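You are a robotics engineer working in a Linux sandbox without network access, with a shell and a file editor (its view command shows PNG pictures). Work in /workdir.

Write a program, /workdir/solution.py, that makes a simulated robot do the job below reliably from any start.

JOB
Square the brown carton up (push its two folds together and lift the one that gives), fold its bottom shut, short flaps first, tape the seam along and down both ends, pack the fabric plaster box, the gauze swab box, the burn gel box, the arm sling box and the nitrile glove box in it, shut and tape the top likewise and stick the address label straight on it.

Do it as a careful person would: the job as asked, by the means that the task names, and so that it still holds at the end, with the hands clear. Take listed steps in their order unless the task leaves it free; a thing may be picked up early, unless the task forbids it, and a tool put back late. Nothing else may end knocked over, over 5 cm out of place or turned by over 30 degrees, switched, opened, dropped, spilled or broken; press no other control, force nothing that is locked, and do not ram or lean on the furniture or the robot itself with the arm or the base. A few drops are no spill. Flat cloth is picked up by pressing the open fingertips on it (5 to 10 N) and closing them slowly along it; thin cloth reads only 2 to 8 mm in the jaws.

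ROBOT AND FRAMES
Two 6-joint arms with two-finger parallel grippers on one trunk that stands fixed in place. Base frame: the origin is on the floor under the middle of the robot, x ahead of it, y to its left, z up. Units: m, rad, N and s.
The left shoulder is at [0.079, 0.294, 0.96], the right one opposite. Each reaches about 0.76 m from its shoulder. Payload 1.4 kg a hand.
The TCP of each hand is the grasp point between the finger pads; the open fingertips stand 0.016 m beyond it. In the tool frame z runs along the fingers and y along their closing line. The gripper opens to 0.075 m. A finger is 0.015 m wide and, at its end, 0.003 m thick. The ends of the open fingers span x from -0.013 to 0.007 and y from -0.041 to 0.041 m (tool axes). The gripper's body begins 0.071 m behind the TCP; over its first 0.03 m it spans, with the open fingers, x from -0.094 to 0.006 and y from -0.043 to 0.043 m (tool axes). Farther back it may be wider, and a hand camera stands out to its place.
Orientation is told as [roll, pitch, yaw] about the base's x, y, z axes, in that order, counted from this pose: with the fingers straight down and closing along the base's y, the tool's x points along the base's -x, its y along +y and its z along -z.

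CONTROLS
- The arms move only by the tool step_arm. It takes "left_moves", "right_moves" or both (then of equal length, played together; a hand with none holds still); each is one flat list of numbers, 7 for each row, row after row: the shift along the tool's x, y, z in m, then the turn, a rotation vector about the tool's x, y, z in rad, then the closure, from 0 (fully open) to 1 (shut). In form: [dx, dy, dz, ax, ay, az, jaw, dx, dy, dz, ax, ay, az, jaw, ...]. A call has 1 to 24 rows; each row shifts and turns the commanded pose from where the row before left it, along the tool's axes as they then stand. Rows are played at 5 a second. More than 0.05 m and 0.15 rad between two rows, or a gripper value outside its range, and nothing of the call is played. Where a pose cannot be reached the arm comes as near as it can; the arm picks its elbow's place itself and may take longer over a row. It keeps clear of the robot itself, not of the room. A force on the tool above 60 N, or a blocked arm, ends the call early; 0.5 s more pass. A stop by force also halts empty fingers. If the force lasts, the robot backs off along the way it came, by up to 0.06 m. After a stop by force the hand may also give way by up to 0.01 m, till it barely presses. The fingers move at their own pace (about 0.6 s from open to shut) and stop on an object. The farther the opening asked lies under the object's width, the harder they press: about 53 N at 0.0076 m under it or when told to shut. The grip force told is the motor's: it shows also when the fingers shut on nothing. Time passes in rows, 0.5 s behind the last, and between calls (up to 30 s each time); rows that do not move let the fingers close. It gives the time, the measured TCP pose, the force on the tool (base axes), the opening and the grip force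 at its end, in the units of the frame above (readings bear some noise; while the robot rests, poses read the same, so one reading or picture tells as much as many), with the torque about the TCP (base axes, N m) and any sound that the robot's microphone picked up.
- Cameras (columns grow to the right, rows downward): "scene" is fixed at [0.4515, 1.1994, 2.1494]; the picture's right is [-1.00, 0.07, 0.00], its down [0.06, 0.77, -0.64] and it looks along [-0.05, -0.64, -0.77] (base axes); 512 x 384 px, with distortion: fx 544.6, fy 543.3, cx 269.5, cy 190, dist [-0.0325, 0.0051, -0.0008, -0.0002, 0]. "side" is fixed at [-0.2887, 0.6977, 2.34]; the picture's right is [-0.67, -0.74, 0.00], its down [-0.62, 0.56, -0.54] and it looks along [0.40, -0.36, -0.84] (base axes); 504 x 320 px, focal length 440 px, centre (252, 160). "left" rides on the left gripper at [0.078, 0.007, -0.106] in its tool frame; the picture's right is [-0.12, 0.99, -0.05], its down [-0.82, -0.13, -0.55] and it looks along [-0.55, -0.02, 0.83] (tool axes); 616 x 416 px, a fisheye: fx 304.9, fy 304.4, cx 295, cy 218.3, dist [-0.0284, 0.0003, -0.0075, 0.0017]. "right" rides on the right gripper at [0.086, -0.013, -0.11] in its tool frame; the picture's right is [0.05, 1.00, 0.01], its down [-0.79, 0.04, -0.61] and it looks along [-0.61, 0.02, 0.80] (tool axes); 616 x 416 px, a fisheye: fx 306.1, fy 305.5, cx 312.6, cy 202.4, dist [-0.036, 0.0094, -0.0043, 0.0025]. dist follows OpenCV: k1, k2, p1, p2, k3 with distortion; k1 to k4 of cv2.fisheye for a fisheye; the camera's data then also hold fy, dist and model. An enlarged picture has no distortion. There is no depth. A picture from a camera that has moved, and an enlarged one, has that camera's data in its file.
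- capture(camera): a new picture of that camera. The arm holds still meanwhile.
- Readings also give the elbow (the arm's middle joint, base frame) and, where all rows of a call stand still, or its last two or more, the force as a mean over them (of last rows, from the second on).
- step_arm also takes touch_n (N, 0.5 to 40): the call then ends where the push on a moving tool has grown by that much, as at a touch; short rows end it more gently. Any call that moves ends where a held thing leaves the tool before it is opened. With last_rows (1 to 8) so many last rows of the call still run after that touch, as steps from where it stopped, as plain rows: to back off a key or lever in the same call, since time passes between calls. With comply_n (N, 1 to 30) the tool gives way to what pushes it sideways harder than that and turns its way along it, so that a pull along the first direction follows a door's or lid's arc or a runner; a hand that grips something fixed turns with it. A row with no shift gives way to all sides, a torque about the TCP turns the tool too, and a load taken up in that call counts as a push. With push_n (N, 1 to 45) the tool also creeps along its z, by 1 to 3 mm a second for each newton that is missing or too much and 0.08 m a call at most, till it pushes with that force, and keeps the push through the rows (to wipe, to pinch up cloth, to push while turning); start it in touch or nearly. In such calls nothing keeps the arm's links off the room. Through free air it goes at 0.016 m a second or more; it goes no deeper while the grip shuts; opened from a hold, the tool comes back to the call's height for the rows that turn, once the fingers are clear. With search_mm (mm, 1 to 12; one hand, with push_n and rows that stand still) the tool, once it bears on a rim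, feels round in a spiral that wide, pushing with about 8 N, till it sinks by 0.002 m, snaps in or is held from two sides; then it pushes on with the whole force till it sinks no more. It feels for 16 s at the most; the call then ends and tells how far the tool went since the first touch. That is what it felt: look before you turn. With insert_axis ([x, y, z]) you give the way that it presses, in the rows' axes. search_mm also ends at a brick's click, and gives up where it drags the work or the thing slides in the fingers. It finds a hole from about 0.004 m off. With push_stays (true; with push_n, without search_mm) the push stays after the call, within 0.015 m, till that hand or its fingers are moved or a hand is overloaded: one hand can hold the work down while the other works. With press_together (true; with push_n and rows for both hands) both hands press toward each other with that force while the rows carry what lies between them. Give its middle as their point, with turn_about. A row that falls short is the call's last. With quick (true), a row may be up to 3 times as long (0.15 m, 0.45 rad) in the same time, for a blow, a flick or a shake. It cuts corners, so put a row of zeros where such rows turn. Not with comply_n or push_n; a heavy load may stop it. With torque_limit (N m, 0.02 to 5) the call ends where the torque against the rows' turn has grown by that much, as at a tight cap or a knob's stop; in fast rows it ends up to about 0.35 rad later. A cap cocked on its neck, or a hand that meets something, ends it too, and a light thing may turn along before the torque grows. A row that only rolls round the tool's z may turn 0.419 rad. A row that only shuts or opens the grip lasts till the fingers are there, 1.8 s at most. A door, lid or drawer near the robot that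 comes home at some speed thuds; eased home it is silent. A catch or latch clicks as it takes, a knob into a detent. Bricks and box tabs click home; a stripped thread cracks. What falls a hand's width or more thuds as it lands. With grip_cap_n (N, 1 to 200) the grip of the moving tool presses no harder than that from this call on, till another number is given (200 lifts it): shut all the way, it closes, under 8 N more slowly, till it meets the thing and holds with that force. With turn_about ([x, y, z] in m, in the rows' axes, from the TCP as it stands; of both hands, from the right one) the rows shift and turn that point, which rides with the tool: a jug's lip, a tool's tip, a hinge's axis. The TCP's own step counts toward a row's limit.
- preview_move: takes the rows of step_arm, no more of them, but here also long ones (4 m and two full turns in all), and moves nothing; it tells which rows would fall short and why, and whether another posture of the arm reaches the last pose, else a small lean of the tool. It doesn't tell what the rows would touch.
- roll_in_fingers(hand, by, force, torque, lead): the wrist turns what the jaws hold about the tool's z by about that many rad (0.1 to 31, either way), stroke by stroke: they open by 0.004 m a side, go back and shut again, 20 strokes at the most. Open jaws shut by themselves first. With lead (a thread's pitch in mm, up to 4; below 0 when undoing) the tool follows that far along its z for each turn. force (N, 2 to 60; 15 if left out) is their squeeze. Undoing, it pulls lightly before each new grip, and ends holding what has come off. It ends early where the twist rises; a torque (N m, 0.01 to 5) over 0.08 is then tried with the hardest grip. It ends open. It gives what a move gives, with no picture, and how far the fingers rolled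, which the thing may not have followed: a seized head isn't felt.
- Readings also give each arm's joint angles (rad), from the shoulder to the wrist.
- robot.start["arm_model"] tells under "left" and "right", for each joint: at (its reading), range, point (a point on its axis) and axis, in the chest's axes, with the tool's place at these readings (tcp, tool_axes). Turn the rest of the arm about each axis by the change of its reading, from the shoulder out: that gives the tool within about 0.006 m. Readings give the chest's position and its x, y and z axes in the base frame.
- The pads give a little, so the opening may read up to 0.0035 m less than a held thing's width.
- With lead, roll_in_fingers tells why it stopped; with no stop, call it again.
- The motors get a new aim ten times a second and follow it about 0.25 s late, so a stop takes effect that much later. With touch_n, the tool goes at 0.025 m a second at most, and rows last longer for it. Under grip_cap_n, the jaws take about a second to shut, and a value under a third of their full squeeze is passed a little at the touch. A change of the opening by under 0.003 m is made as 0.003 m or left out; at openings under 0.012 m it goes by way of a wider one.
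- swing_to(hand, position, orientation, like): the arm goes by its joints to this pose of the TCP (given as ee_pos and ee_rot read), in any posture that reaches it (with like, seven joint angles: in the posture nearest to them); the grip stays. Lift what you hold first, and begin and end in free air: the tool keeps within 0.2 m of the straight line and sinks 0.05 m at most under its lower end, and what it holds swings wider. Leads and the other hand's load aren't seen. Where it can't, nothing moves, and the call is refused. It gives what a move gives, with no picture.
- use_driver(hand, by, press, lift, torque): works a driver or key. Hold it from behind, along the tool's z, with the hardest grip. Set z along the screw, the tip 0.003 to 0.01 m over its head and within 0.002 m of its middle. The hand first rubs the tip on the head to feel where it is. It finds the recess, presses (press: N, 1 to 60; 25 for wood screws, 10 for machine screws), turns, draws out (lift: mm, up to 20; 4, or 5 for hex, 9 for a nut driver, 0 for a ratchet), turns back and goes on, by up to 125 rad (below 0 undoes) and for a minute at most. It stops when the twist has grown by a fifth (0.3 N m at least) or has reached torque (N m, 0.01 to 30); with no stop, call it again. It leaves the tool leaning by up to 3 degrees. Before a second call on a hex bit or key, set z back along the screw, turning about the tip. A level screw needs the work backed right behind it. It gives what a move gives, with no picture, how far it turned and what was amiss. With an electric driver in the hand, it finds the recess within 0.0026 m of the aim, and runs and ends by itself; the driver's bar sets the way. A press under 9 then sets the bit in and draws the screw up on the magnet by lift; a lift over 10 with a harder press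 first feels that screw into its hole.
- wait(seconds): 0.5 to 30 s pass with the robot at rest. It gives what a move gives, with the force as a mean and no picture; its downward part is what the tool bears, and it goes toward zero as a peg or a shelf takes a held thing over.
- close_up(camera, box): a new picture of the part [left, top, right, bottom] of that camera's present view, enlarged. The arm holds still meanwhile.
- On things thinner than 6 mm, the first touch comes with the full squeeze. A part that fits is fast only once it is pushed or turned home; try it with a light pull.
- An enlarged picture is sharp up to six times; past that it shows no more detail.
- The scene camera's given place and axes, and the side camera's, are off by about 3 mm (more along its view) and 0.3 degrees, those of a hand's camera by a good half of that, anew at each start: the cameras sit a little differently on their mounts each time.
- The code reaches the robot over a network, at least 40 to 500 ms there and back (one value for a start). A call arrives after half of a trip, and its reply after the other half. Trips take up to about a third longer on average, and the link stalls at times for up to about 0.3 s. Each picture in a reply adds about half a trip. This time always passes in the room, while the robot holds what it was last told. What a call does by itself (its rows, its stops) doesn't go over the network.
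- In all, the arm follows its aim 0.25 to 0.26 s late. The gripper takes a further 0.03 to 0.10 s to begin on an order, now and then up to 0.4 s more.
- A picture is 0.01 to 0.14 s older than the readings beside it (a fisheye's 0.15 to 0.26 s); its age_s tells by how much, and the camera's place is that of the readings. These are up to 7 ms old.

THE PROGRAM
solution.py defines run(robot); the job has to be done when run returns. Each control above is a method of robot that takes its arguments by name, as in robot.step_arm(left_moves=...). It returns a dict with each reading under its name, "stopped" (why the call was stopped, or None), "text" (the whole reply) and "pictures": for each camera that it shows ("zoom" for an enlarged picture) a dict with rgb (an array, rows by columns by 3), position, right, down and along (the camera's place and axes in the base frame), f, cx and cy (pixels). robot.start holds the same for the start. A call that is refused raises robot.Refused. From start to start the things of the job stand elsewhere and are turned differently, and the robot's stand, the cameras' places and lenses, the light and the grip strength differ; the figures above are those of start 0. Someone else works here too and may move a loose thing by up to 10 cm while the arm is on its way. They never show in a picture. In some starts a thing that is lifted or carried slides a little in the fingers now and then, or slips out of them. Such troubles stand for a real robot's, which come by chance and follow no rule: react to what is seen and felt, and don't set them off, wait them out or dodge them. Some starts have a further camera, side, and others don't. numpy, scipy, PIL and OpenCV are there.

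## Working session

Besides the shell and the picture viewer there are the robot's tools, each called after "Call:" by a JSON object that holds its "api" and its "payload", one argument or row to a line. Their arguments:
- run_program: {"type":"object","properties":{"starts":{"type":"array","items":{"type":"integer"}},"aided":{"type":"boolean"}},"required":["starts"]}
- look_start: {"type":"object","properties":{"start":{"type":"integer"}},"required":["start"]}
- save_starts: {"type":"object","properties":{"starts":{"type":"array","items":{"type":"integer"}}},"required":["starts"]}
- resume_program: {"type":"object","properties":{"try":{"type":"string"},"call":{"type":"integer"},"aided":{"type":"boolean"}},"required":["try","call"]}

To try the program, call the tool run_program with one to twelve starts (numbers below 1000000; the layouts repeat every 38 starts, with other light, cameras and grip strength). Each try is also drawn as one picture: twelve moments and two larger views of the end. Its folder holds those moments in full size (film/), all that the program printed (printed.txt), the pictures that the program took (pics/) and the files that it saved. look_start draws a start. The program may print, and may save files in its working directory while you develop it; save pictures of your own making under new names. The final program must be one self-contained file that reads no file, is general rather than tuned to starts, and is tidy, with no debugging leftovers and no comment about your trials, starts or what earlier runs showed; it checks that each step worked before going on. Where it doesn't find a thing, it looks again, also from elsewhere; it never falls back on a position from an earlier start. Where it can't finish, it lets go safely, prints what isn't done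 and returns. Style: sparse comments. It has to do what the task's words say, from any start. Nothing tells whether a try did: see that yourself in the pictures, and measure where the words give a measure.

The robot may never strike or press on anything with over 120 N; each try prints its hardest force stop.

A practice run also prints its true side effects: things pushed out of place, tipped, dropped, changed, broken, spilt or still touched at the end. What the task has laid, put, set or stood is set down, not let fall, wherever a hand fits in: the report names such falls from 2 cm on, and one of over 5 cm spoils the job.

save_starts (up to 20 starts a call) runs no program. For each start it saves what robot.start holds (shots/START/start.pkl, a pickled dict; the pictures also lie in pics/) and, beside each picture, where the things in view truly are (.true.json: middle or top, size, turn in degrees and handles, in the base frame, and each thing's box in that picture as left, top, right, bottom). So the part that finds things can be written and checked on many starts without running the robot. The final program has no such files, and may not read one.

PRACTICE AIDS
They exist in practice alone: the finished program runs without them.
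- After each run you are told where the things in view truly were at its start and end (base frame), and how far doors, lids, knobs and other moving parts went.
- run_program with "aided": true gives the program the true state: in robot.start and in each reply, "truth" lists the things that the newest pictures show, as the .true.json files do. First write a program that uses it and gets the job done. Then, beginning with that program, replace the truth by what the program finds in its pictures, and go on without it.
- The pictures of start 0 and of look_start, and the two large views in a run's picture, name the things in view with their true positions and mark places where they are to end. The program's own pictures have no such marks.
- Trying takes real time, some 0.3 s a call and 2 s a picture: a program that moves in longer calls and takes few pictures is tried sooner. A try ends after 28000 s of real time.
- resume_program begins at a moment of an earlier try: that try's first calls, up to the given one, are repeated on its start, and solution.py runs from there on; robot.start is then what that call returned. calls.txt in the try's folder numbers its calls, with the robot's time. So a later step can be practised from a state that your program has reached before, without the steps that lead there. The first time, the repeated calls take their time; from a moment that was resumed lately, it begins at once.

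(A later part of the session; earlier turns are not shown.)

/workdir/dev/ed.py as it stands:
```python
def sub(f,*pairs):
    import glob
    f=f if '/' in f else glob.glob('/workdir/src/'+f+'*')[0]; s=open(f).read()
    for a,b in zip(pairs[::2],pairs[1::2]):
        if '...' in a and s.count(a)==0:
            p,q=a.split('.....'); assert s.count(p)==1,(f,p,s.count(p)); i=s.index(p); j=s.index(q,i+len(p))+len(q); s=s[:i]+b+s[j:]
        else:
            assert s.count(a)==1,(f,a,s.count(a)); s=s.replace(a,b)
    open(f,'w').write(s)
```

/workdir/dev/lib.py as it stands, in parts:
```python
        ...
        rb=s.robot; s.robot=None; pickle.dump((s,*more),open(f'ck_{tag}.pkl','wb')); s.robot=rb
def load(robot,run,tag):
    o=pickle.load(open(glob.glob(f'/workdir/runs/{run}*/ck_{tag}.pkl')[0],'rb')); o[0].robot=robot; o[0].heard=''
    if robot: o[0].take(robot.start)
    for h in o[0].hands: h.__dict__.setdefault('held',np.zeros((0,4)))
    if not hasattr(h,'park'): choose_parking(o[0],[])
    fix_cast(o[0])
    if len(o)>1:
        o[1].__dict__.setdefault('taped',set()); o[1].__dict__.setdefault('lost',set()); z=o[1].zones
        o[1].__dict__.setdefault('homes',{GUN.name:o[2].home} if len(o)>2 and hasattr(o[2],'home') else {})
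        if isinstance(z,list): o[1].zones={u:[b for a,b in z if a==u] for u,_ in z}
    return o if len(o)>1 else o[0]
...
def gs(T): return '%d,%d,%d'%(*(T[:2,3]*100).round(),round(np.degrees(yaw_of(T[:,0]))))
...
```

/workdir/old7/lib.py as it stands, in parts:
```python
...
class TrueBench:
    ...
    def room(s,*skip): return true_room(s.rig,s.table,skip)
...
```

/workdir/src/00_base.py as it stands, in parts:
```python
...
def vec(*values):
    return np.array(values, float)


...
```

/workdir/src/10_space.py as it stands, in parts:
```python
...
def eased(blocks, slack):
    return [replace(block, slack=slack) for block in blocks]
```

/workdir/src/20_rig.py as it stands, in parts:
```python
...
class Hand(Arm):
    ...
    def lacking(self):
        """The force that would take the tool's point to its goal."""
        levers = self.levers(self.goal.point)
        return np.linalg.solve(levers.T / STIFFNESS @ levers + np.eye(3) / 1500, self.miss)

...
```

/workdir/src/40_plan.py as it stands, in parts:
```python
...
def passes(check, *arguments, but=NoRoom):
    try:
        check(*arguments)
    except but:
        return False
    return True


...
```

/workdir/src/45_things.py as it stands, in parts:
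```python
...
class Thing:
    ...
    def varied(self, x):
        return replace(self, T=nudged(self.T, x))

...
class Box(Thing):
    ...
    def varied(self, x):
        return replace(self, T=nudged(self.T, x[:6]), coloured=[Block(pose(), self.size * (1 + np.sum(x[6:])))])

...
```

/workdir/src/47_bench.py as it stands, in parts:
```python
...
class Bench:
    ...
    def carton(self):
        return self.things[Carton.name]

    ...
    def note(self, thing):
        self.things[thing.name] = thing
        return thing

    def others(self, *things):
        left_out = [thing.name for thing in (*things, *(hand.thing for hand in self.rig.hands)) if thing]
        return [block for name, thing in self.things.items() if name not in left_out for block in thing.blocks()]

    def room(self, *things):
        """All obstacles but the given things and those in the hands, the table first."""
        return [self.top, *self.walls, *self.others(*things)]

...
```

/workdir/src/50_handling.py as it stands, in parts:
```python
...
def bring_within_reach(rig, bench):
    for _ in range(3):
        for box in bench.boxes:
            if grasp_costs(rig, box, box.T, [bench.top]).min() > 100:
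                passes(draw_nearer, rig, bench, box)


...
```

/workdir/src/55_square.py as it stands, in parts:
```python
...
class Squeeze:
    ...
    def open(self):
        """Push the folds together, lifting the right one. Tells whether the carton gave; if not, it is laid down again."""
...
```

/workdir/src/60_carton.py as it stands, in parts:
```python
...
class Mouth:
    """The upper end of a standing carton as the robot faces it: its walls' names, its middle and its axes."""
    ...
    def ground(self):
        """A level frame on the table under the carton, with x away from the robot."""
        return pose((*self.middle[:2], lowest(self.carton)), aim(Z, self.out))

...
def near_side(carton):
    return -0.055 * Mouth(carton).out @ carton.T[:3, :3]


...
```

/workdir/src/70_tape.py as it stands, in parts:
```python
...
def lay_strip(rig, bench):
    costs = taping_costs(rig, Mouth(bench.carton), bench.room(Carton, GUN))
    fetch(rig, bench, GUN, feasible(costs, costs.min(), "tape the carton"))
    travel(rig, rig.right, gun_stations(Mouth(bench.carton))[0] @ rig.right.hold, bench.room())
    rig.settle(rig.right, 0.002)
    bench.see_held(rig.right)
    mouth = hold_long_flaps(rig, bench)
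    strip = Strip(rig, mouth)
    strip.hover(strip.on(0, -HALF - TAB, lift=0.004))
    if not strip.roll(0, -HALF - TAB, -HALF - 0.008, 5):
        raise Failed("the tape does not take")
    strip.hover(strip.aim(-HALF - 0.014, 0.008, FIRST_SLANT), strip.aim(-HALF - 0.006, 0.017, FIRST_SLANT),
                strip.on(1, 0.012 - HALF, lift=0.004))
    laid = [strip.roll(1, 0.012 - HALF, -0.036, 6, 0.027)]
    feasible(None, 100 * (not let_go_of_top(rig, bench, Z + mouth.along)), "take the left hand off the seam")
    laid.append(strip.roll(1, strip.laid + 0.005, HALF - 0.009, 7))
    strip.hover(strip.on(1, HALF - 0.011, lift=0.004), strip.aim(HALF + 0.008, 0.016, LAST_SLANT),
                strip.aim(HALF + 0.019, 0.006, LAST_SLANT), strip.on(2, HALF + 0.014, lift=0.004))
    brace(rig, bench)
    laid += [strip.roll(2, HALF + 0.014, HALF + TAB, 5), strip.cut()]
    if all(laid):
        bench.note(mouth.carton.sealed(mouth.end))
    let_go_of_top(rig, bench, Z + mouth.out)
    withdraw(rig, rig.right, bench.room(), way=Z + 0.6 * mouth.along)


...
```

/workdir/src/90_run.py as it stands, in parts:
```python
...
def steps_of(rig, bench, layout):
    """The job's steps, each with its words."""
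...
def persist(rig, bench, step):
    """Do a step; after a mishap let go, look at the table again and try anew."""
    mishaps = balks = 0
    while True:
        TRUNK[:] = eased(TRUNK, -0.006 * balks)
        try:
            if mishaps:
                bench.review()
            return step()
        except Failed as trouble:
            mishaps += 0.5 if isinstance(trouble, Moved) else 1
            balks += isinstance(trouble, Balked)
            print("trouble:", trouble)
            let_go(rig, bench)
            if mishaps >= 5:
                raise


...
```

```bash
cd /workdir && sed -n 1,59p src/47_bench.py; sed -n 1,50p src/10_space.py; cat dev/t_dry.py; sed -n 185,209p dev/lib.py | cut -c1-220
```

```text
# ---------------------------------------------------------------- finding the things

IN_HAND = vec(0.004, 0.004, 0.004, 0.04, 0.04, 0.04)


def corners_of(parts, margin=0.0):
    return np.vstack([replace(part, size=part.size + 2 * margin).corners for part in parts])


class Bench:
    """What is known of the table and the things on it."""

    def __init__(self, rig, views, points):
        self.rig, self.things, self.walls, self.zones, self.packed = rig, {}, [], {}, {}
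        self.homes, self.lost, self.label = {}, set(), None
        self.area = Block(pose((0.6, 0, 0.8)), vec(1.0, 1.9, 0.8))
        self.table = np.percentile(points[np.all(np.abs(points - (0.45, 0, 0.75)) < (0.3, 0.6, 0.15), axis=1), 2], 25) - 0.015
        flat = Carton(pose(axes=aim(X, -Y)), rad(2))
        flat = self.discover(views, replace(flat, T=shifted(flat.T, -flat.folds_at().mean(axis=0))), 0.9, (0.006, 0.006, 0.006, 0.02))
        self.table = lowest(flat)

        chart = Chart(views, self.area, self.table, TRUNK, 0.02)
        tints = chart.tones[(chart.weights > 0.02) & (norm(chart.points - flat.T[:3, 3]) < 0.3), 1:]
        tint = np.median(tints[tints[:, 1] - tints[:, 0] > 0.12], axis=0)
        self.discover(views, replace(TABLE, colour=Colour(0.85 * tint, 1.3 * tint, 0.04)), 0.6, (0.01, 0.01, 0.001, 0.02))
        self.set_table(self.things.pop(TABLE.name))

        self.discover(views, LEAFLET, 0.8, (0.015, 0.015, 0.001, 0.04))
        self.discover(views, FEEDER, 1.2, (0.006, 0.006, 0.002, 0.08))
        self.discover(views, GUN, np.pi, (0.006, 0.006, 0.002, 0.05))
        for box in BOXES:
            self.discover(views, box, np.pi / 2, (0.005, 0.005, 0.002, 0.1, 0, 0, 0.03))

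    def set_table(self, top):
        """The table stands in a corner, with walls behind it and at its right end."""
        self.area = Block(top.T, top.size + 0.8 * Z)
        self.top = Block(pose((*top.T[:2, 3], self.table - 0.05), top.T[:3, :3]), top.size + 0.1 * Z)
        self.walls = [Block(top.T @ pose(side * (top.size / 2 + 0.05)), 3 - 2.9 * np.abs(side)) for side in (X, -Y)]
        choose_parking(self.rig, self.walls)

    @property
    def carton(self):
        return self.things[Carton.name]

    @property
    def gun(self):
        return self.things[GUN.name]

    @property
    def boxes(self):
        return [thing for thing in self.things.values() if isinstance(thing, Box)]

    def note(self, thing):
        self.things[thing.name] = thing
        return thing

    def others(self, *things):


# ---------------------------------------------------------------- clearance

@dataclass
class Block:
    """A box-shaped obstacle; a contact that is meant is allowed for by slack."""
    T: np.ndarray
    size: np.ndarray
    slack: float = 0.0

    def distance(self, points):
        d = np.abs((points - self.T[:3, 3]) @ self.T[:3, :3]) - np.asarray(self.size) / 2
        return norm(np.maximum(d, 0)) + np.minimum(d.max(axis=-1), 0) + self.slack

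    @property
    def corners(self):
        return at(self.T, np.array(list(product((-0.5, 0.5), repeat=3))) * self.size)

    def edges(self):
        """Points on the edges, each with the edge's direction."""
        points = np.array(list(product(np.linspace(-0.42, 0.42, 7), (-0.5, 0.5), (-0.5, 0.5))))
        return np.vstack([np.c_[at(self.T, np.roll(points, k, axis=1) * self.size), np.tile(self.T[:3, k], (len(points), 1))]
                          for k in range(3) if self.size[k] > 0.005])

    def hides(self, eye, points):
        half = np.maximum(np.asarray(self.size) / 2 - self.slack - 0.0004, 0)
        start, way = (eye - self.T[:3, 3]) @ self.T[:3, :3], (points - eye) @ self.T[:3, :3] + 1e-12
        middle, reach = -start / way, half / np.abs(way)
        return (middle - reach).max(axis=-1).clip(0) < (middle + reach).min(axis=-1).clip(None, 1)


class Drum(Block):
    """A cylinder about the z axis."""

    def distance(self, points):
        own = (points - self.T[:3, 3]) @ self.T[:3, :3]
        d = np.stack([norm(own[..., :2]), np.abs(own[..., 2])], axis=-1) - self.size[1:] / 2
        return norm(np.maximum(d, 0)) + np.minimum(d.max(axis=-1), 0) + self.slack

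    def edges(self):
        axes = turn(Z, np.linspace(0, 2 * np.pi, int(8 + 300 * self.size[0]), endpoint=False))
        return np.vstack([np.c_[at(self.T, (axes @ X + end * Z) * self.size / 2), axes @ Y @ self.T[:3, :3].T] for end in (-1, 1)])

    def hides(self, eye, points):
        back = points[..., None, :] + np.geomspace(0.002, 0.16, 14)[:, None] * unit(eye - points)[..., None, :]
        return self.distance(back).min(axis=-1) < -0.0004


@dataclass
from lib import *
def g(T): return '%d,%d,%d'%(*(T[:2,3]*100).round(),round(np.degrees(yaw_of(T[:,0]))))
def dry(st,upto=99,J=None):
    w=IdealBench(st,J); b=w.rig; t0=time.time(); NOTES.clear(); out=''; words='layout'; lay_=None
    try:
        bring_within_reach(b,w); lay_=Layout(b,w); out=' '.join(g(T) for T in (lay_.folding[-1],lay_.taping[-1],lay_.folding[1],lay_.taping[1],lay_.rest))
        for k,(words,step) in enumerate(steps_of(b,w,lay_)[:upto]):
            pickle.dump((b,w,lay_,k),open(f'/tmp/dry_{st}.pkl','wb')); step()
        res='OK'; out=''
    except Failed as e: res='FAIL %s: %s @%s'%(words,str(e).replace('there is no room to ','NR '),where(e))+(' '+tried())*('choose_ground' in where(e))
    print(st,out,res,b.n,'%ds'%(time.time()-t0),*sorted(set(n.split('<')[0]+n[-9:] for n in NOTES))[:3],flush=True)
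if __name__=='__main__':
    from multiprocessing import Pool
    with Pool(int(os.environ.get("P",2)),maxtasksperchild=1) as p: p.starmap(dry,[(st,int(sys.argv[2]) if len(sys.argv)>2 else 99) for st in eval(sys.argv[1])],1)
class IdealBench(Bench):
    def __init__(s,st,jitter=None):
        d=pickle.load(open('/workdir/dev/benches.pkl','rb'))[st]; r=Fake(); r.start=pickle.load(open(f'/workdir/shots/{st}/start.pkl','rb')); s.rig=Rig(r); s.rig.robot=None
        J=np.eye(4) if jitter is None else jitter
        s.homes={}; s.lost=set(); s.things={}; s.zones={}; s.packed={}; s.table=d['table']; s.set_table(replace(TABLE,T=J@d['top']))
        for t in [Carton(np.eye(4),rad(2)),LEAFLET,FEEDER,GUN,*BOXES]:
            T,size=d['things'][t.name]; t=replace(t,T=J@T)
            s.note(replace(t,coloured=[Block(pose(),size)]) if isinstance(t,Box) else t)
        for h in s.rig.hands: s.rig.swing(h,h.park)
    def peek(s,t): return []
    def glance(s,t,*a,**k): return None if t.name==FEEDER.name and any(h.thing for h in s.rig.hands) else t
    def seek(s,t,*a,spread=None): return s.note(t)
    def review(s): pass
    def gauge(s,fl): return [s.carton.folds.get(f,0) for f in fl]
def gs(T): return '%d,%d,%d'%(*(T[:2,3]*100).round(),round(np.degrees(yaw_of(T[:,0]))))
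_choose=choose_ground; TRIED=[]
def choose_ground(bench,balls,room,liking,check,what):
    TRIED.clear()
    def chk(g):
        try: return check(g)
        except NoRoom as e: TRIED.append((gs(g),where(e).split('<')[0])); raise
    return _choose(bench,balls,room,liking,chk,what)
def tried():
    d={}
    for g,w in TRIED: d.setdefault(w,[]).append(g)
```

```bash
cd /workdir && grep -n "slack" src/45* src/65* src/75* src/80* | cut -c1-200; cat > dev/t2.py <<'E'
from ed import *
sub('60','''    for _ in range(3):
        mouth = Mouth(bench.carton)
        if not passes(clasp_way, rig.right, [mouth.carton.varied(vec(0, 0, 0, 0.1))], near_side(mouth.carton), []):''',
'''    for room in ([], [], bench.room(Carton)):
        mouth = Mouth(bench.carton)
        if not passes(clasp_way, rig.right, [mouth.carton.varied(vec(0, 0, 0, 0 if room else 0.1))], near_side(mouth.carton), room):''')
sub('47','self.homes, self.lost, self.label = {}, set(), None','self.homes, self.lost, self.label, self.slack = {}, set(), None, 0.0',
'*self.walls, *self.others(*things)]','*self.walls, *eased(self.others(*things), self.slack)]')
sub('90','''    """Do a step; after a mishap let go, look at the table again and try anew."""
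    mishaps = balks = 0
''','''    """Do a step; after a mishap let go, look at the table again and try anew, with smaller margins where room was lacking."""
    mishaps = balks = bench.slack = 0
''','''            balks += isinstance(trouble, Balked)
''','''            balks += isinstance(trouble, Balked)
            bench.slack += 0.003 * isinstance(trouble, NoRoom)
''')
E
dev/py t2.py; grep -n "class Failed" -A16 src/00_base.py; sed -i 's/^def load(robot,run,tag):/Bench.slack=0.\ndef load(robot,run,tag):/' dev/lib.py
cat > dev/t1.py <<'E'
from lib import *
import lib
b,w,lay=load(None,'133_start178','2'); w.__class__=IdealBench
c=pickle.load(open('/workdir/runs/133_start178/fit/380.pkl','rb'))[-1]; w.note(c)
for k in (2,3,4): persist(b,w,steps_of(b,w,lay)[k][1]); print(k,gs(w.carton.T),b.n)
b,w,lay=load(None,'133_start171','9'); w.__class__=IdealBench
for k in range(9,23): persist(b,w,steps_of(b,w,lay)[k][1]); print(k,gs(Mouth(w.carton).ground()),b.n,end='; ')
E
time dev/py t1.py
```

```text
src/45_things.py:190:    def blocks(self, *touched, slack=0.012):
src/45_things.py:191:        return [replace(block, slack=slack * (key in touched)) for key, block in self.panels().items()]
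src/65_flaps.py:71:        stations.append((T, obstacles + TRUNK + carton.blocks(*mouth.flaps(mouth.near), slack=0.01)))
src/75_pack.py:25:    for slack in (0, 0.003, 0.006):
src/75_pack.py:26:        walls = [Block(block.T @ pose(0.02 * Y), block.size + 0.04 * Y, 0.005 if key in WALLS else slack)
src/75_pack.py:29:        costs = grasp_costs(rig, box, places, room, box.size[1] + 0.006) + 1000 * slack
21:class Failed(Exception):
22-    """A step could not be done."""
23-
24-
25-class NoRoom(Failed):
26-    """No plan was found."""
27-
28-
29-class Balked(Failed):
30-    """The robot cut a move short to keep clear of itself."""
31-
32-
33-class Moved(Failed):
34-    """A thing has been moved while the hand was on its way to it."""
35-
36-
37-# ---------------------------------------------------------------- geometry
trouble: there is no room to push the carton's folds
2 49,27,-86 326
3 49,27,-86 354
4 48,3,125 374
9 38,-5,30 479; 10 38,-5,30 500; 11 38,-5,30 543; 12 38,-5,30 585; 13 38,-5,30 608; 14 38,-5,30 652; 15 38,-5,30 677; 16 38,-17,25 714; 17 38,-17,25 812; 18 38,-17,25 820; 19 38,-17,25 833; 20 38,-17,25 847; 21 38,-17,25 868; 22 38,-17,25 869; 
real	1m48.339s
user	1m47.802s
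sys	0m0.261s
```

```bash
cd /workdir && grep -c "bench.slack" src/90_run.py && sed -i 's/strip.on(1, 0.012 - HALF, lift=0.004)/strip.on(1, 0.017 - HALF, lift=0.004)/; s/strip.roll(1, 0.012 - HALF,/strip.roll(1, 0.017 - HALF,/' src/70_tape.py && grep -n "0.017 - HALF" src/70_tape.py
dev/sol
```

```text
2
189:                strip.on(1, 0.017 - HALF, lift=0.004))
190:    laid = [strip.roll(1, 0.017 - HALF, -0.036, 6, 0.027)]
import ok
```

Call:
{"api": "run_program", "payload": {
  "starts": [167,168,173,174,216,209,219,182,185],
  "aided": true
}}

```text
start 167: the program ran to its end; ended at 1692 s after 1041 calls; force stops 0; side effects: none; picture: runs/136_start167/film.png
truly, at the start (base frame, m): brown carton middle [0.487, 0.217, 0.735], turned -79.0 degrees; fabric plaster box middle [0.535, -0.282, 0.746], turned -38.0 degrees; brown carton inside top [0.443, 0.208, 0.812], turned -79.0 degrees; gauze swab box middle [0.394, 0.459, 0.751], turned 94.0 degrees; burn gel box middle [0.396, 0.539, 0.747], turned 23.0 degrees; arm sling box middle [0.32, 0.409, 0.747], turned 100.0 degrees; nitrile glove box middle [0.632, -0.329, 0.748], turned -104.0 degrees; address label middle [0.566, 0.481, 0.808], turned -79.0 degrees; brown carton back bottom flap middle [0.427, 0.053, 0.744], turned to 0.0 degrees (shut 90.0, open 0.0); brown carton left bottom flap middle [0.397, 0.236, 0.742], turned to 0.0 degrees (shut 90.0, open 0.0); brown carton front bottom flap middle [0.4, 0.2, 0.735], turned to 0.0 degrees (shut 90.0, open 0.0); brown carton back wall middle [0.514, 0.069, 0.744], turned to 178.0 degrees (shut 90.0, open 0.0); brown carton left wall middle [0.48, 0.251, 0.742], turned to 2.0 degrees (shut 90.0, open 0.0); red tape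 gun middle [0.568, -0.126, 0.762], turned 3.0 degrees; brown carton back top flap middle [0.602, 0.086, 0.744], turned to 0.0 degrees (shut 90.0, open 0.0); brown carton left top flap middle [0.564, 0.267, 0.742], turned to 0.0 degrees (shut 90.0, open 0.0)
truly, at the end (base frame, m): brown carton middle [0.533, 0.184, 0.786], turned -46.0 degrees; fabric plaster box middle [0.503, 0.157, 0.785], turned 129.0 degrees; brown carton inside top [0.477, 0.131, 0.741], turned -46.0 degrees; gauze swab box middle [0.54, 0.123, 0.759], turned -39.0 degrees; burn gel box middle [0.468, 0.2, 0.755], turned 122.0 degrees; arm sling box middle [0.491, 0.075, 0.754], turned -46.0 degrees; nitrile glove box middle [0.486, 0.075, 0.783], turned -46.0 degrees; address label middle [0.508, 0.153, 0.838], turned -137.0 degrees; brown carton left wall middle [0.401, 0.21, 0.786], turned to 88.3 degrees (shut 90.0, open 0.0); brown carton left top flap middle [0.428, 0.183, 0.833], turned to 90.0 degrees (shut 90.0, open 0.0); brown carton left bottom flap middle [0.428, 0.183, 0.739], turned to 89.7 degrees (shut 90.0, open 0.0); brown carton front top flap middle [0.505, 0.158, 0.836], turned to 90.3 degrees (shut 90.0, open 0.0); brown carton back top flap middle [0.452, 0.101, 0.836], turned to 90.1 degrees (shut 90.0, open 0.0); brown carton back wall middle [0.424, 0.075, 0.786], turned to 91.7 degrees (shut 90.0, open 0.0)
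truly, parts that move: brown carton back bottom flap turns from 90 (shut) to 0 (open) degrees: 0 at the start, -9.6 to 90.3 on the way, 90 at the end; brown carton left bottom flap turns from 90 (shut) to 0 (open) degrees: 0 at the start, 0 to 148.3 on the way, 89.7 at the end; brown carton front bottom flap turns from 90 (shut) to 0 (open) degrees: 0 at the start, 0 to 90.3 on the way, 90 at the end; brown carton back wall turns from 90 (shut) to 0 (open) degrees: 178 at the start, 45 to 178 on the way, 91.7 at the end; brown carton left wall turns from 90 (shut) to 0 (open) degrees: 2 at the start, 2 to 135 on the way, 88.3 at the end; brown carton back top flap turns from 90 (shut) to 0 (open) degrees: 0 at the start, -7.5 to 90.3 on the way, 90.1 at the end; brown carton left top flap turns from 90 (shut) to 0 (open) degrees: 0 at the start, 0 to 146.3 on the way, 90 at the end; brown carton front top flap turns from 90 (shut) to 0 (open) degrees: 0 at the start, -1.8 to 90.3 on the way, 90.3 at the end
trouble: the fabric plaster box is no longer where it was
  95 confirm:181<take:48<relay:140<put_aside:165<passes:89<make_room:113<pe
DONE 1041 calls 2086 s 351 MB

start 168: the program ran to its end; ended at 818 s after 538 calls; force stops 0; side effects: none; picture: runs/136_start168/film.png
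truly, at the start (base frame, m): brown carton middle [0.454, 0.234, 0.751], turned -91.0 degrees; fabric plaster box middle [0.422, 0.451, 0.762], turned 105.0 degrees; brown carton inside top [0.409, 0.235, 0.828], turned -91.0 degrees; gauze swab box middle [0.509, -0.316, 0.768], turned 16.0 degrees; burn gel box middle [0.378, 0.527, 0.764], turned 10.0 degrees; arm sling box middle [0.653, -0.346, 0.764], turned -113.0 degrees; nitrile glove box middle [0.313, 0.445, 0.765], turned 93.0 degrees; address label middle [0.574, 0.424, 0.824], turned -109.0 degrees; brown carton back bottom flap middle [0.362, 0.086, 0.76], turned to 0.0 degrees (shut 90.0, open 0.0); brown carton right bottom flap middle [0.366, 0.051, 0.753], turned to -0.0 degrees (shut 90.0, open 0.0); brown carton back wall middle [0.451, 0.084, 0.76], turned to 178.0 degrees (shut 90.0, open 0.0); brown carton front bottom flap middle [0.365, 0.236, 0.751], turned to 0.0 degrees (shut 90.0, open 0.0); brown carton left bottom flap middle [0.369, 0.271, 0.757], turned to 0.0 degrees (shut 90.0, open 0.0); brown carton back top flap middle [0.54, 0.083, 0.76], turned to 0.0 degrees (shut 90.0, open 0.0); brown carton left wall middle [0.454, 0.269, 0.757], turned to 2.0 degrees (shut 90.0, open 0.0); red tape gun middle [0.492, -0.16, 0.778], turned -1.0 degrees
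truly, at the end (base frame, m): brown carton middle [0.489, 0.254, 0.751], turned 166.0 degrees; fabric plaster box middle [0.345, 0.446, 0.762], turned 107.0 degrees; gauze swab box middle [0.527, -0.306, 0.768], turned 9.0 degrees; burn gel box middle [0.378, 0.527, 0.764], turned 10.0 degrees; arm sling box middle [0.576, -0.366, 0.764], turned -113.0 degrees; nitrile glove box middle [0.496, 0.498, 0.765], turned 105.0 degrees; address label middle [0.574, 0.424, 0.824], turned -109.0 degrees; brown carton right wall middle [0.38, 0.282, 0.828], turned to 89.6 degrees (shut 90.0, open 0.0); red tape gun middle [0.385, -0.337, 0.778], turned -70.0 degrees; brown carton right bottom flap middle [0.429, 0.319, 0.828], turned to 87.4 degrees (shut 90.0, open 0.0); brown carton back bottom flap middle [0.506, 0.326, 0.874], turned to 52.1 degrees (shut 90.0, open 0.0); brown carton right top flap middle [0.359, 0.199, 0.828], turned to 0.0 degrees (shut 90.0, open 0.0); brown carton back wall middle [0.488, 0.255, 0.905], turned to 90.4 degrees (shut 90.0, open 0.0); brown carton front bottom flap middle [0.507, 0.327, 0.781], turned to 51.4 degrees (shut 90.0, open 0.0)
truly, parts that move: brown carton back bottom flap turns from 90 (shut) to 0 (open) degrees: 0 at the start, -13.3 to 90.3 on the way, 52.1 at the end; brown carton right bottom flap turns from 90 (shut) to 0 (open) degrees: -0 at the start, -0 to 130.6 on the way, 87.4 at the end; brown carton back wall turns from 90 (shut) to 0 (open) degrees: 178 at the start, 45 to 178 on the way, 90.4 at the end; brown carton front bottom flap turns from 90 (shut) to 0 (open) degrees: 0 at the start, -3 to 90.3 on the way, 51.4 at the end; brown carton left bottom flap turns from 90 (shut) to 0 (open) degrees: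 0 at the start, 0 to 138.1 on the way, 88.8 at the end; brown carton back top flap turns from 90 (shut) to 0 (open) degrees: 0 at the start, -6.2 to 1.5 on the way, 1.5 at the end; brown carton left wall turns from 90 (shut) to 0 (open) degrees: 2 at the start, 2 to 135 on the way, 87.5 at the end; brown carton left top flap turns from 90 (shut) to 0 (open) degrees: 0 at the start, 0 to 0 on the way, -0 at the end
trouble: the fabric plaster box is no longer where it was
  116 confirm:181<take:48<relay:140<put_aside:165<passes:89<make_room:113<pe
trouble: a short flap does not stay folded
  282 fold_short_flaps:59<persist:29
trouble: the tape does not take
  457 lay_strip:187<tape_seam:210<persist:29
trouble: there is no room to reach the carton
  495 shove:93<swivel:131<slide:206<tape_seam:208<persist:29
trouble: there is no room to reach the carton
  508 shove:93<swivel:131<slide:206<tape_seam:208<persist:29
trouble: there is no room to reach the carton
  520 shove:93<swivel:131<slide:206<tape_seam:208<persist:29
trouble: there is no room to reach the carton
  532 shove:93<swivel:131<slide:206<tape_seam:208<persist:29
FAILED tape the bottom 538 there is no room to reach the carton shove:93<swivel:131<slide:206<tape_seam:208<persist:29

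start 173: the program ran to its end; ended at 1347 s after 852 calls; force stops 0; side effects: none; picture: runs/136_start173/film.png
truly, at the start (base frame, m): brown carton middle [0.421, -0.008, 0.737], turned -103.0 degrees; fabric plaster box middle [0.419, 0.31, 0.748], turned -104.0 degrees; brown carton inside top [0.377, 0.002, 0.814], turned -103.0 degrees; gauze swab box middle [0.188, -0.46, 0.753], turned -7.0 degrees; burn gel box middle [0.431, -0.57, 0.75], turned -36.0 degrees; arm sling box middle [0.365, 0.18, 0.75], turned 29.0 degrees; nitrile glove box middle [0.643, 0.294, 0.751], turned 163.0 degrees; address label middle [0.503, 0.191, 0.81], turned -103.0 degrees; red tape gun middle [0.35, -0.349, 0.764], turned -55.0 degrees; brown carton right wall middle [0.379, -0.189, 0.739], turned to 2.0 degrees (shut 90.0, open 0.0); brown carton right top flap middle [0.462, -0.207, 0.739], turned to -0.0 degrees (shut 90.0, open 0.0); brown carton back wall middle [0.387, -0.154, 0.746], turned to 178.0 degrees (shut 90.0, open 0.0); label feeder middle [0.538, 0.184, 0.773], turned -103.0 degrees; brown carton back top flap middle [0.474, -0.174, 0.746], turned to 0.0 degrees (shut 90.0, open 0.0); brown carton back bottom flap middle [0.301, -0.135, 0.746], turned to 0.1 degrees (shut 90.0, open 0.0)
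truly, at the end (base frame, m): brown carton middle [0.445, -0.048, 0.788], turned -66.0 degrees; fabric plaster box middle [0.371, -0.134, 0.755], turned -75.0 degrees; gauze swab box middle [0.143, -0.388, 0.753], turned 98.0 degrees; burn gel box middle [0.431, -0.57, 0.75], turned -36.0 degrees; nitrile glove box middle [0.649, 0.301, 0.751], turned 158.0 degrees; address label middle [0.498, 0.308, 0.81], turned -132.0 degrees; brown carton right top flap middle [0.421, -0.184, 0.873], turned to 0.0 degrees (shut 90.0, open 0.0); brown carton back top flap middle [0.305, -0.117, 0.876], turned to -3.8 degrees (shut 90.0, open 0.0); red tape gun middle [0.551, -0.527, 0.764], turned -76.0 degrees
truly, parts that move: brown carton right wall turns from 90 (shut) to 0 (open) degrees: 2 at the start, 2 to 135 on the way, 87.4 at the end; brown carton right top flap turns from 90 (shut) to 0 (open) degrees: -0 at the start, -0 to -0 on the way, 0 at the end; brown carton back wall turns from 90 (shut) to 0 (open) degrees: 178 at the start, 45 to 178 on the way, 92.6 at the end; brown carton back top flap turns from 90 (shut) to 0 (open) degrees: 0 at the start, -15.2 to 0.8 on the way, -3.8 at the end; brown carton back bottom flap turns from 90 (shut) to 0 (open) degrees: 0.1 at the start, -16.9 to 90.3 on the way, 90.2 at the end; brown carton left bottom flap turns from 90 (shut) to 0 (open) degrees: 0 at the start, 0 to 138.1 on the way, 89.9 at the end; brown carton left wall turns from 90 (shut) to 0 (open) degrees: 2 at the start, 2 to 119.8 on the way, 87.4 at the end; brown carton front bottom flap turns from 90 (shut) to 0 (open) degrees: 0 at the start, 0 to 90.2 on the way, 90.1 at the end
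trouble: a pose was out of reach
  632 play:225<reach:181<take:49<fetch:174<bring:182<pack_one:70<persist:29
trouble: a pose was out of reach
  654 play:225<reach:181<take:49<fetch:174<bring:182<pack_one:70<persist:29
trouble: a pose was out of reach
  675 play:225<reach:181<take:49<fetch:174<bring:182<pack_one:70<persist:29
trouble: the gauze swab box is no longer where it was
  771 confirm:181<take:48<relay:140<put_aside:165<fetch:176<bring:182<pack_o
trouble: the gauze swab box is no longer where it was
  797 confirm:181<take:48<relay:140<put_aside:165<fetch:176<bring:182<pack_o
trouble: the gauze swab box is no longer where it was
  824 confirm:181<take:48<relay:140<put_aside:165<fetch:176<bring:182<pack_o
trouble: the gauze swab box is no longer where it was
  845 confirm:181<take:48<relay:140<put_aside:165<fetch:176<bring:182<pack_o
FAILED pack the boxes 852 the gauze swab box is no longer where it was confirm:181<take:48<relay:140<put_aside:165<fetch:176<bring:182<pack_one:70<persist:29

start 174: the program ran to its end; ended at 121 s after 73 calls; force stops 0; side effects: none; picture: runs/136_start174/film.png
truly, at the start (base frame, m): brown carton middle [0.374, -0.124, 0.74], turned -80.0 degrees; fabric plaster box middle [0.355, 0.177, 0.75], turned 96.0 degrees; brown carton inside top [0.33, -0.132, 0.817], turned -80.0 degrees; gauze swab box middle [0.529, -0.646, 0.756], turned 6.0 degrees; burn gel box middle [0.416, 0.137, 0.752], turned -87.0 degrees; arm sling box middle [0.274, -0.534, 0.752], turned -139.0 degrees; nitrile glove box middle [0.425, 0.265, 0.753], turned -35.0 degrees; address label middle [0.654, 0.164, 0.813], turned -92.0 degrees; brown carton back bottom flap middle [0.313, -0.287, 0.748], turned to 0.0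 degrees (shut 90.0, open 0.0); brown carton back wall middle [0.4, -0.271, 0.748], turned to 178.0 degrees (shut 90.0, open 0.0); brown carton front bottom flap middle [0.286, -0.139, 0.74], turned to 0.0 degrees (shut 90.0, open 0.0); brown carton left bottom flap middle [0.284, -0.104, 0.747], turned to 0.0 degrees (shut 90.0, open 0.0); brown carton back top flap middle [0.488, -0.256, 0.748], turned to 0.0 degrees (shut 90.0, open 0.0); brown carton left wall middle [0.368, -0.089, 0.747], turned to 2.0 degrees (shut 90.0, open 0.0); red tape gun middle [0.423, -0.438, 0.767], turned -59.0 degrees; brown carton front top flap middle [0.461, -0.108, 0.74], turned to 0.0 degrees (shut 90.0, open 0.0)
truly, at the end (base frame, m): brown carton middle [0.374, -0.124, 0.74], turned -80.0 degrees; fabric plaster box middle [0.355, 0.177, 0.75], turned 96.0 degrees; brown carton inside top [0.33, -0.132, 0.817], turned -80.0 degrees; gauze swab box middle [0.529, -0.646, 0.756], turned 6.0 degrees; burn gel box middle [0.416, 0.137, 0.752], turned -87.0 degrees; arm sling box middle [0.274, -0.534, 0.752], turned -139.0 degrees; nitrile glove box middle [0.425, 0.265, 0.753], turned -35.0 degrees; address label middle [0.654, 0.164, 0.813], turned -92.0 degrees; red tape gun middle [0.423, -0.438, 0.767], turned -59.0 degrees; brown carton right wall middle [0.406, -0.306, 0.741], turned to 2.0 degrees (shut 90.0, open 0.0); brown carton right bottom flap middle [0.323, -0.321, 0.741], turned to -0.0 degrees (shut 90.0, open 0.0); brown carton right top flap middle [0.49, -0.291, 0.741], turned to -0.0 degrees (shut 90.0, open 0.0); brown carton left top flap middle [0.451, -0.074, 0.747], turned to 0.0 degrees (shut 90.0, open 0.0); brown carton back wall middle [0.4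, -0.271, 0.748], turned to 178.0 degrees (shut 90.0, open 0.0); brown carton left wall middle [0.368, -0.089, 0.747], turned to 2.0 degrees (shut 90.0, open 0.0); brown carton back bottom flap middle [0.313, -0.287, 0.748], turned to 0.0 degrees (shut 90.0, open 0.0)
truly, parts that move: brown carton back bottom flap turns from 90 (shut) to 0 (open) degrees: 0 at the start, 0 to 0 on the way, 0 at the end; brown carton back wall turns from 90 (shut) to 0 (open) degrees: 178 at the start, 178 to 178 on the way, 178 at the end; brown carton front bottom flap turns from 90 (shut) to 0 (open) degrees: 0 at the start, 0 to 0 on the way, 0 at the end; brown carton left bottom flap turns from 90 (shut) to 0 (open) degrees: 0 at the start, 0 to 0 on the way, 0 at the end; brown carton back top flap turns from 90 (shut) to 0 (open) degrees: 0 at the start, 0 to 0 on the way, 0 at the end; brown carton left wall turns from 90 (shut) to 0 (open) degrees: 2 at the start, 2 to 2 on the way, 2 at the end; brown carton front top flap turns from 90 (shut) to 0 (open) degrees: 0 at the start, 0 to 0 on the way, 0 at the end; brown carton left top flap turns from 90 (shut) to 0 (open) degrees: 0 at the start, 0 to 0 on the way, 0 at the end
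FAILED survey 73 the gauze swab box is not to be found discover:113<__init__:34

start 216: the program ran to its end; ended at 2260 s after 1359 calls; force stops 0; side effects: none; picture: runs/136_start216/film.png
truly, at the start (base frame, m): brown carton middle [0.501, 0.252, 0.735], turned -82.0 degrees; fabric plaster box middle [0.548, -0.244, 0.744], turned -94.0 degrees; brown carton inside top [0.457, 0.245, 0.811], turned -82.0 degrees; gauze swab box middle [0.281, 0.517, 0.75], turned 73.0 degrees; burn gel box middle [0.292, 0.386, 0.746], turned -72.0 degrees; arm sling box middle [0.759, -0.255, 0.746], turned -61.0 degrees; nitrile glove box middle [0.384, 0.437, 0.747], turned -130.0 degrees; address label middle [0.552, 0.501, 0.807], turned -81.0 degrees; brown carton left bottom flap middle [0.412, 0.275, 0.741], turned to 0.0 degrees (shut 90.0, open 0.0); brown carton front bottom flap middle [0.413, 0.24, 0.735], turned to 0.0 degrees (shut 90.0, open 0.0); brown carton back bottom flap middle [0.433, 0.091, 0.743], turned to 0.0 degrees (shut 90.0, open 0.0); brown carton left wall middle [0.496, 0.287, 0.741], turned to 2.0 degrees (shut 90.0, open 0.0); brown carton back wall middle [0.521, 0.103, 0.743], turned to 178.0 degrees (shut 90.0, open 0.0); brown carton left top flap middle [0.58, 0.298, 0.741], turned to 0.0 degrees (shut 90.0, open 0.0); red tape gun middle [0.573, -0.06, 0.761], turned -42.0 degrees; brown carton front top flap middle [0.589, 0.264, 0.735], turned to 0.0 degrees (shut 90.0, open 0.0)
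truly, at the end (base frame, m): brown carton middle [0.546, 0.065, 0.784], turned -30.0 degrees; address label middle [0.559, 0.534, 0.807], turned -127.0 degrees
truly, parts that move: brown carton left bottom flap turns from 90 (shut) to 0 (open) degrees: 0 at the start, 0 to 150 on the way, 89.7 at the end; brown carton front bottom flap turns from 90 (shut) to 0 (open) degrees: 0 at the start, -0.1 to 90.4 on the way, 90 at the end; brown carton back bottom flap turns from 90 (shut) to 0 (open) degrees: 0 at the start, -9.3 to 90.3 on the way, 90 at the end; brown carton left wall turns from 90 (shut) to 0 (open) degrees: 2 at the start, 2 to 135 on the way, 89.4 at the end; brown carton back wall turns from 90 (shut) to 0 (open) degrees: 178 at the start, 45 to 178 on the way, 90.6 at the end; brown carton left top flap turns from 90 (shut) to 0 (open) degrees: 0 at the start, 0 to 126 on the way, 89.9 at the end; brown carton front top flap turns from 90 (shut) to 0 (open) degrees: 0 at the start, -1.7 to 90.3 on the way, 90.3 at the end; brown carton back top flap turns from 90 (shut) to 0 (open) degrees: 0 at the start, -6.7 to 90.3 on the way, 90 at the end
trouble: the label is not seen to lie straight on the carton
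  1243 press_label:96<persist:29
trouble: the label is not seen to lie straight on the carton
  1271 press_label:96<persist:29
trouble: the label is not seen to lie straight on the carton
  1298 press_label:96<persist:29
trouble: the label is not seen to lie straight on the carton
  1326 press_label:96<persist:29
trouble: the label is not seen to lie straight on the carton
  1354 press_label:96<persist:29
FAILED stick the label on 1359 the label is not seen to lie straight on the carton press_label:96<persist:29

start 209: the program ran to its end; ended at 1874 s after 1094 calls; force stops 0; side effects: none; picture: runs/136_start209/film.png
truly, at the start (base frame, m): brown carton middle [0.376, -0.001, 0.743], turned -98.0 degrees; fabric plaster box middle [0.458, 0.245, 0.754], turned -146.0 degrees; brown carton inside top [0.332, 0.005, 0.819], turned -98.0 degrees; gauze swab box middle [0.356, 0.166, 0.76], turned -32.0 degrees; burn gel box middle [0.407, -0.564, 0.756], turned 115.0 degrees; arm sling box middle [0.353, 0.29, 0.756], turned -57.0 degrees; nitrile glove box middle [0.184, -0.506, 0.757], turned 165.0 degrees; address label middle [0.574, 0.154, 0.816], turned -75.0 degrees; red tape gun middle [0.339, -0.373, 0.77], turned 1.0 degrees; brown carton right bottom flap middle [0.266, -0.173, 0.745], turned to -0.0 degrees (shut 90.0, open 0.0); brown carton right wall middle [0.35, -0.185, 0.745], turned to 2.0 degrees (shut 90.0, open 0.0); brown carton right top flap middle [0.434, -0.196, 0.745], turned to -0.0 degrees (shut 90.0, open 0.0); brown carton back bottom flap middle [0.267, -0.137, 0.752], turned to 0.0 degrees (shut 90.0, open 0.0); brown carton back wall middle [0.355, -0.15, 0.752], turned to 178.0 degrees (shut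 90.0, open 0.0); brown carton back top flap middle [0.443, -0.162, 0.752], turned to 0.0 degrees (shut 90.0, open 0.0)
truly, at the end (base frame, m): brown carton middle [0.422, -0.079, 0.793], turned -65.0 degrees; fabric plaster box middle [0.349, -0.171, 0.761], turned -76.0 degrees; gauze swab box middle [0.411, -0.133, 0.767], turned 120.0 degrees; burn gel box middle [0.364, -0.048, 0.763], turned -65.0 degrees; arm sling box middle [0.347, -0.16, 0.788], turned 106.0 degrees; nitrile glove box middle [0.383, -0.087, 0.797], turned -65.0 degrees; address label middle [0.315, -0.128, 0.846], turned -156.0 degrees; red tape gun middle [0.34, -0.372, 0.77], turned 1.0 degrees; brown carton right top flap middle [0.383, -0.18, 0.84], turned to 89.8 degrees (shut 90.0, open 0.0); brown carton right wall middle [0.399, -0.214, 0.793], turned to 88.6 degrees (shut 90.0, open 0.0); brown carton back top flap middle [0.318, -0.13, 0.844], turned to 90.1 degrees (shut 90.0, open 0.0); brown carton back wall middle [0.284, -0.146, 0.793], turned to 91.4 degrees (shut 90.0, open 0.0)
truly, parts that move: brown carton right bottom flap turns from 90 (shut) to 0 (open) degrees: -0 at the start, -0 to 151.1 on the way, 89.7 at the end; brown carton right wall turns from 90 (shut) to 0 (open) degrees: 2 at the start, 2 to 92.4 on the way, 88.6 at the end; brown carton right top flap turns from 90 (shut) to 0 (open) degrees: -0 at the start, -0 to 118.9 on the way, 89.8 at the end; brown carton back bottom flap turns from 90 (shut) to 0 (open) degrees: 0 at the start, -21.3 to 90.4 on the way, 90 at the end; brown carton back wall turns from 90 (shut) to 0 (open) degrees: 178 at the start, 45 to 178 on the way, 91.4 at the end; brown carton back top flap turns from 90 (shut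) to 0 (open) degrees: 0 at the start, -2.8 to 90.3 on the way, 90.1 at the end; brown carton left bottom flap turns from 90 (shut) to 0 (open) degrees: 0 at the start, 0 to 142.5 on the way, 89.7 at the end; brown carton left wall turns from 90 (shut) to 0 (open) degrees: 2 at the start, 2 to 135 on the way, 88.6 at the end
trouble: the tape gun is no longer where it was
  286 confirm:181<take:48<fetch:174<lay_strip:179<tape_seam:210<persist:29
DONE 1094 calls 2312 s 390 MB

start 219: the program ran to its end; ended at 1944 s after 1139 calls; force stops 0; side effects: none; picture: runs/136_start219/film.png
truly, at the start (base frame, m): brown carton middle [0.449, 0.21, 0.734], turned -76.0 degrees; fabric plaster box middle [0.286, 0.416, 0.745], turned -41.0 degrees; brown carton inside top [0.406, 0.199, 0.81], turned -76.0 degrees; gauze swab box middle [0.723, -0.242, 0.751], turned 139.0 degrees; burn gel box middle [0.344, 0.506, 0.747], turned -7.0 degrees; arm sling box middle [0.463, -0.291, 0.747], turned -99.0 degrees; nitrile glove box middle [0.435, 0.386, 0.748], turned -13.0 degrees; address label middle [0.513, 0.478, 0.807], turned -76.0 degrees; brown carton back bottom flap middle [0.399, 0.043, 0.743], turned to 0.0 degrees (shut 90.0, open 0.0); brown carton back wall middle [0.485, 0.064, 0.743], turned to 178.0 degrees (shut 90.0, open 0.0); brown carton front bottom flap middle [0.363, 0.188, 0.734], turned to 0.0 degrees (shut 90.0, open 0.0); brown carton left bottom flap middle [0.358, 0.223, 0.74], turned to 0.0 degrees (shut 90.0, open 0.0); brown carton left wall middle [0.441, 0.244, 0.74], turned to 2.0 degrees (shut 90.0, open 0.0); red tape gun middle [0.554, -0.133, 0.761], turned 18.0 degrees; brown carton back top flap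 middle [0.571, 0.086, 0.743], turned to 0.0 degrees (shut 90.0, open 0.0); brown carton front top flap middle [0.535, 0.231, 0.734], turned to 0.0 degrees (shut 90.0, open 0.0)
truly, at the end (base frame, m): brown carton middle [0.493, 0.172, 0.784], turned -36.0 degrees; fabric plaster box middle [0.474, 0.055, 0.752], turned 143.0 degrees; brown carton inside top [0.448, 0.11, 0.74], turned -36.0 degrees; burn gel box middle [0.465, 0.139, 0.788], turned 141.0 degrees; arm sling box middle [0.429, 0.168, 0.754], turned -47.0 degrees; nitrile glove box middle [0.462, 0.064, 0.781], turned 134.0 degrees; address label middle [0.471, 0.14, 0.837], turned -126.0 degrees; brown carton left wall middle [0.358, 0.175, 0.784], turned to 89.6 degrees (shut 90.0, open 0.0); label feeder middle [0.546, 0.486, 0.769], turned -76.0 degrees; brown carton left top flap middle [0.389, 0.153, 0.831], turned to 89.9 degrees (shut 90.0, open 0.0)
truly, parts that move: brown carton back bottom flap turns from 90 (shut) to 0 (open) degrees: 0 at the start, -12.4 to 90.3 on the way, 90 at the end; brown carton back wall turns from 90 (shut) to 0 (open) degrees: 178 at the start, 45 to 178 on the way, 90.4 at the end; brown carton front bottom flap turns from 90 (shut) to 0 (open) degrees: 0 at the start, 0 to 90.3 on the way, 90 at the end; brown carton left bottom flap turns from 90 (shut) to 0 (open) degrees: 0 at the start, 0 to 138.5 on the way, 89.7 at the end; brown carton left wall turns from 90 (shut) to 0 (open) degrees: 2 at the start, 2 to 135 on the way, 89.6 at the end; brown carton back top flap turns from 90 (shut) to 0 (open) degrees: 0 at the start, -5.9 to 90.3 on the way, 90.1 at the end; brown carton front top flap turns from 90 (shut) to 0 (open) degrees: 0 at the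 start, -0.5 to 90.3 on the way, 90.2 at the end; brown carton left top flap turns from 90 (shut) to 0 (open) degrees: 0 at the start, -1.5 to 113.7 on the way, 89.9 at the end
DONE 1139 calls 2364 s 353 MB

start 182: the program ran to its end; ended at 1912 s after 1167 calls; force stops 0; side effects: none; picture: runs/136_start182/film.png
truly, at the start (base frame, m): brown carton middle [0.361, -0.005, 0.746], turned -88.0 degrees; fabric plaster box middle [0.604, -0.515, 0.756], turned -148.0 degrees; brown carton inside top [0.317, -0.007, 0.823], turned -88.0 degrees; gauze swab box middle [0.336, 0.217, 0.762], turned -99.0 degrees; burn gel box middle [0.359, 0.325, 0.758], turned -162.0 degrees; arm sling box middle [0.453, 0.254, 0.758], turned -43.0 degrees; nitrile glove box middle [0.254, -0.473, 0.759], turned 69.0 degrees; address label middle [0.66, 0.171, 0.819], turned -98.0 degrees; red tape gun middle [0.393, -0.344, 0.773], turned -47.0 degrees; brown carton right bottom flap middle [0.282, -0.192, 0.748], turned to -0.0 degrees (shut 90.0, open 0.0); brown carton right wall middle [0.367, -0.19, 0.748], turned to 2.0 degrees (shut 90.0, open 0.0); brown carton back bottom flap middle [0.277, -0.157, 0.754], turned to 0.0 degrees (shut 90.0, open 0.0); brown carton back wall middle [0.366, -0.155, 0.754], turned to 178.0 degrees (shut 90.0, open 0.0); brown carton back top flap middle [0.455, -0.152, 0.754], turned to 0.0 degrees (shut 90.0, open 0.0)
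truly, at the end (base frame, m): brown carton middle [0.357, -0.192, 0.796], turned 130.0 degrees; gauze swab box middle [0.472, -0.147, 0.77], turned -45.0 degrees; burn gel box middle [0.424, -0.191, 0.794], turned -58.0 degrees; arm sling box middle [0.425, -0.199, 0.765], turned 130.0 degrees; nitrile glove box middle [0.432, -0.117, 0.797], turned 123.0 degrees; address label middle [0.392, -0.168, 0.849], turned -139.0 degrees; red tape gun middle [0.392, -0.345, 0.773], turned -46.0 degrees; brown carton front top flap middle [0.386, -0.167, 0.847], turned to 90.2 degrees (shut 90.0, open 0.0); brown carton left top flap middle [0.464, -0.199, 0.843], turned to 89.9 degrees (shut 90.0, open 0.0)
truly, parts that move: brown carton right bottom flap turns from 90 (shut) to 0 (open) degrees: -0 at the start, -0 to 139.4 on the way, 89.7 at the end; brown carton right wall turns from 90 (shut) to 0 (open) degrees: 2 at the start, 2 to 93.1 on the way, 90.1 at the end; brown carton back bottom flap turns from 90 (shut) to 0 (open) degrees: 0 at the start, -25 to 90.3 on the way, 89.9 at the end; brown carton back wall turns from 90 (shut) to 0 (open) degrees: 178 at the start, 45 to 178 on the way, 89.9 at the end; brown carton back top flap turns from 90 (shut) to 0 (open) degrees: 0 at the start, -1.4 to 90.1 on the way, 90 at the end; brown carton front bottom flap turns from 90 (shut) to 0 (open) degrees: 0 at the start, -6.6 to 90.3 on the way, 90 at the end; brown carton left wall turns from 90 (shut) to 0 (open) degrees: 2 at the start, 2 to 135 on the way, 90.1 at the end; brown carton left bottom flap turns from 90 (shut) to 0 (open) degrees: 0 at the start, 0 to 137.9 on the way, 89.7 at the end
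trouble: a short flap does not stay folded
  195 fold_short_flaps:59<persist:29
trouble: a move was stopped: stopped in row 6 (right hand): the held thing left the tool; the commanded pose is now the measured one
  506 play:222<stand_up:190<stand:223<persist:29
trouble: the near flap does not stay folded
  884 fold_long_flaps:153<persist:29
DONE 1167 calls 2576 s 366 MB

start 185: the program ran to its end; ended at 1725 s after 1077 calls; force stops 0; side effects: none; picture: runs/136_start185/film.png
truly, at the start (base frame, m): brown carton middle [0.418, -0.03, 0.749], turned -96.0 degrees; fabric plaster box middle [0.413, 0.238, 0.76], turned 52.0 degrees; brown carton inside top [0.374, -0.025, 0.826], turned -96.0 degrees; gauze swab box middle [0.488, -0.535, 0.766], turned -67.0 degrees; burn gel box middle [0.501, 0.316, 0.762], turned 159.0 degrees; arm sling box middle [0.512, 0.19, 0.762], turned -2.0 degrees; nitrile glove box middle [0.262, -0.494, 0.763], turned 91.0 degrees; address label middle [0.638, 0.149, 0.822], turned -68.0 degrees; red tape gun middle [0.407, -0.371, 0.776], turned -9.0 degrees; brown carton right bottom flap middle [0.315, -0.205, 0.752], turned to -0.0 degrees (shut 90.0, open 0.0); brown carton right wall middle [0.4, -0.214, 0.752], turned to 2.0 degrees (shut 90.0, open 0.0); brown carton back bottom flap middle [0.315, -0.17, 0.758], turned to 0.0 degrees (shut 90.0, open 0.0); brown carton back wall middle [0.403, -0.179, 0.758], turned to 178.0 degrees (shut 90.0, open 0.0); brown carton back top flap middle [0.492, -0.188, 0.758], turned to 0.0 degrees (shut 90.0, open 0.0)
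truly, at the end (base frame, m): brown carton middle [0.49, 0.012, 0.8], turned -46.0 degrees; address label middle [0.406, -0.068, 0.852], turned -136.0 degrees; red tape gun middle [0.407, -0.371, 0.776], turned -9.0 degrees
truly, parts that move: brown carton right bottom flap turns from 90 (shut) to 0 (open) degrees: -0 at the start, -0 to 135.3 on the way, 89.7 at the end; brown carton right wall turns from 90 (shut) to 0 (open) degrees: 2 at the start, 2 to 89.2 on the way, 88.1 at the end; brown carton back bottom flap turns from 90 (shut) to 0 (open) degrees: 0 at the start, -13.3 to 90.3 on the way, 90 at the end; brown carton back wall turns from 90 (shut) to 0 (open) degrees: 178 at the start, 45 to 178 on the way, 91.9 at the end; brown carton back top flap turns from 90 (shut) to 0 (open) degrees: 0 at the start, -7 to 90.3 on the way, 90.2 at the end; brown carton front bottom flap turns from 90 (shut) to 0 (open) degrees: 0 at the start, 0 to 90.3 on the way, 90 at the end; brown carton left bottom flap turns from 90 (shut) to 0 (open) degrees: 0 at the start, 0 to 138.1 on the way, 89.7 at the end; brown carton left wall turns from 90 (shut) to 0 (open) degrees: 2 at the start, 2 to 135 on the way, 88.1 at the end
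trouble: a pose was out of reach
  1016 play:225<withdraw:187<stick_label:76<persist:29
DONE 1077 calls 2174 s 332 MB
```

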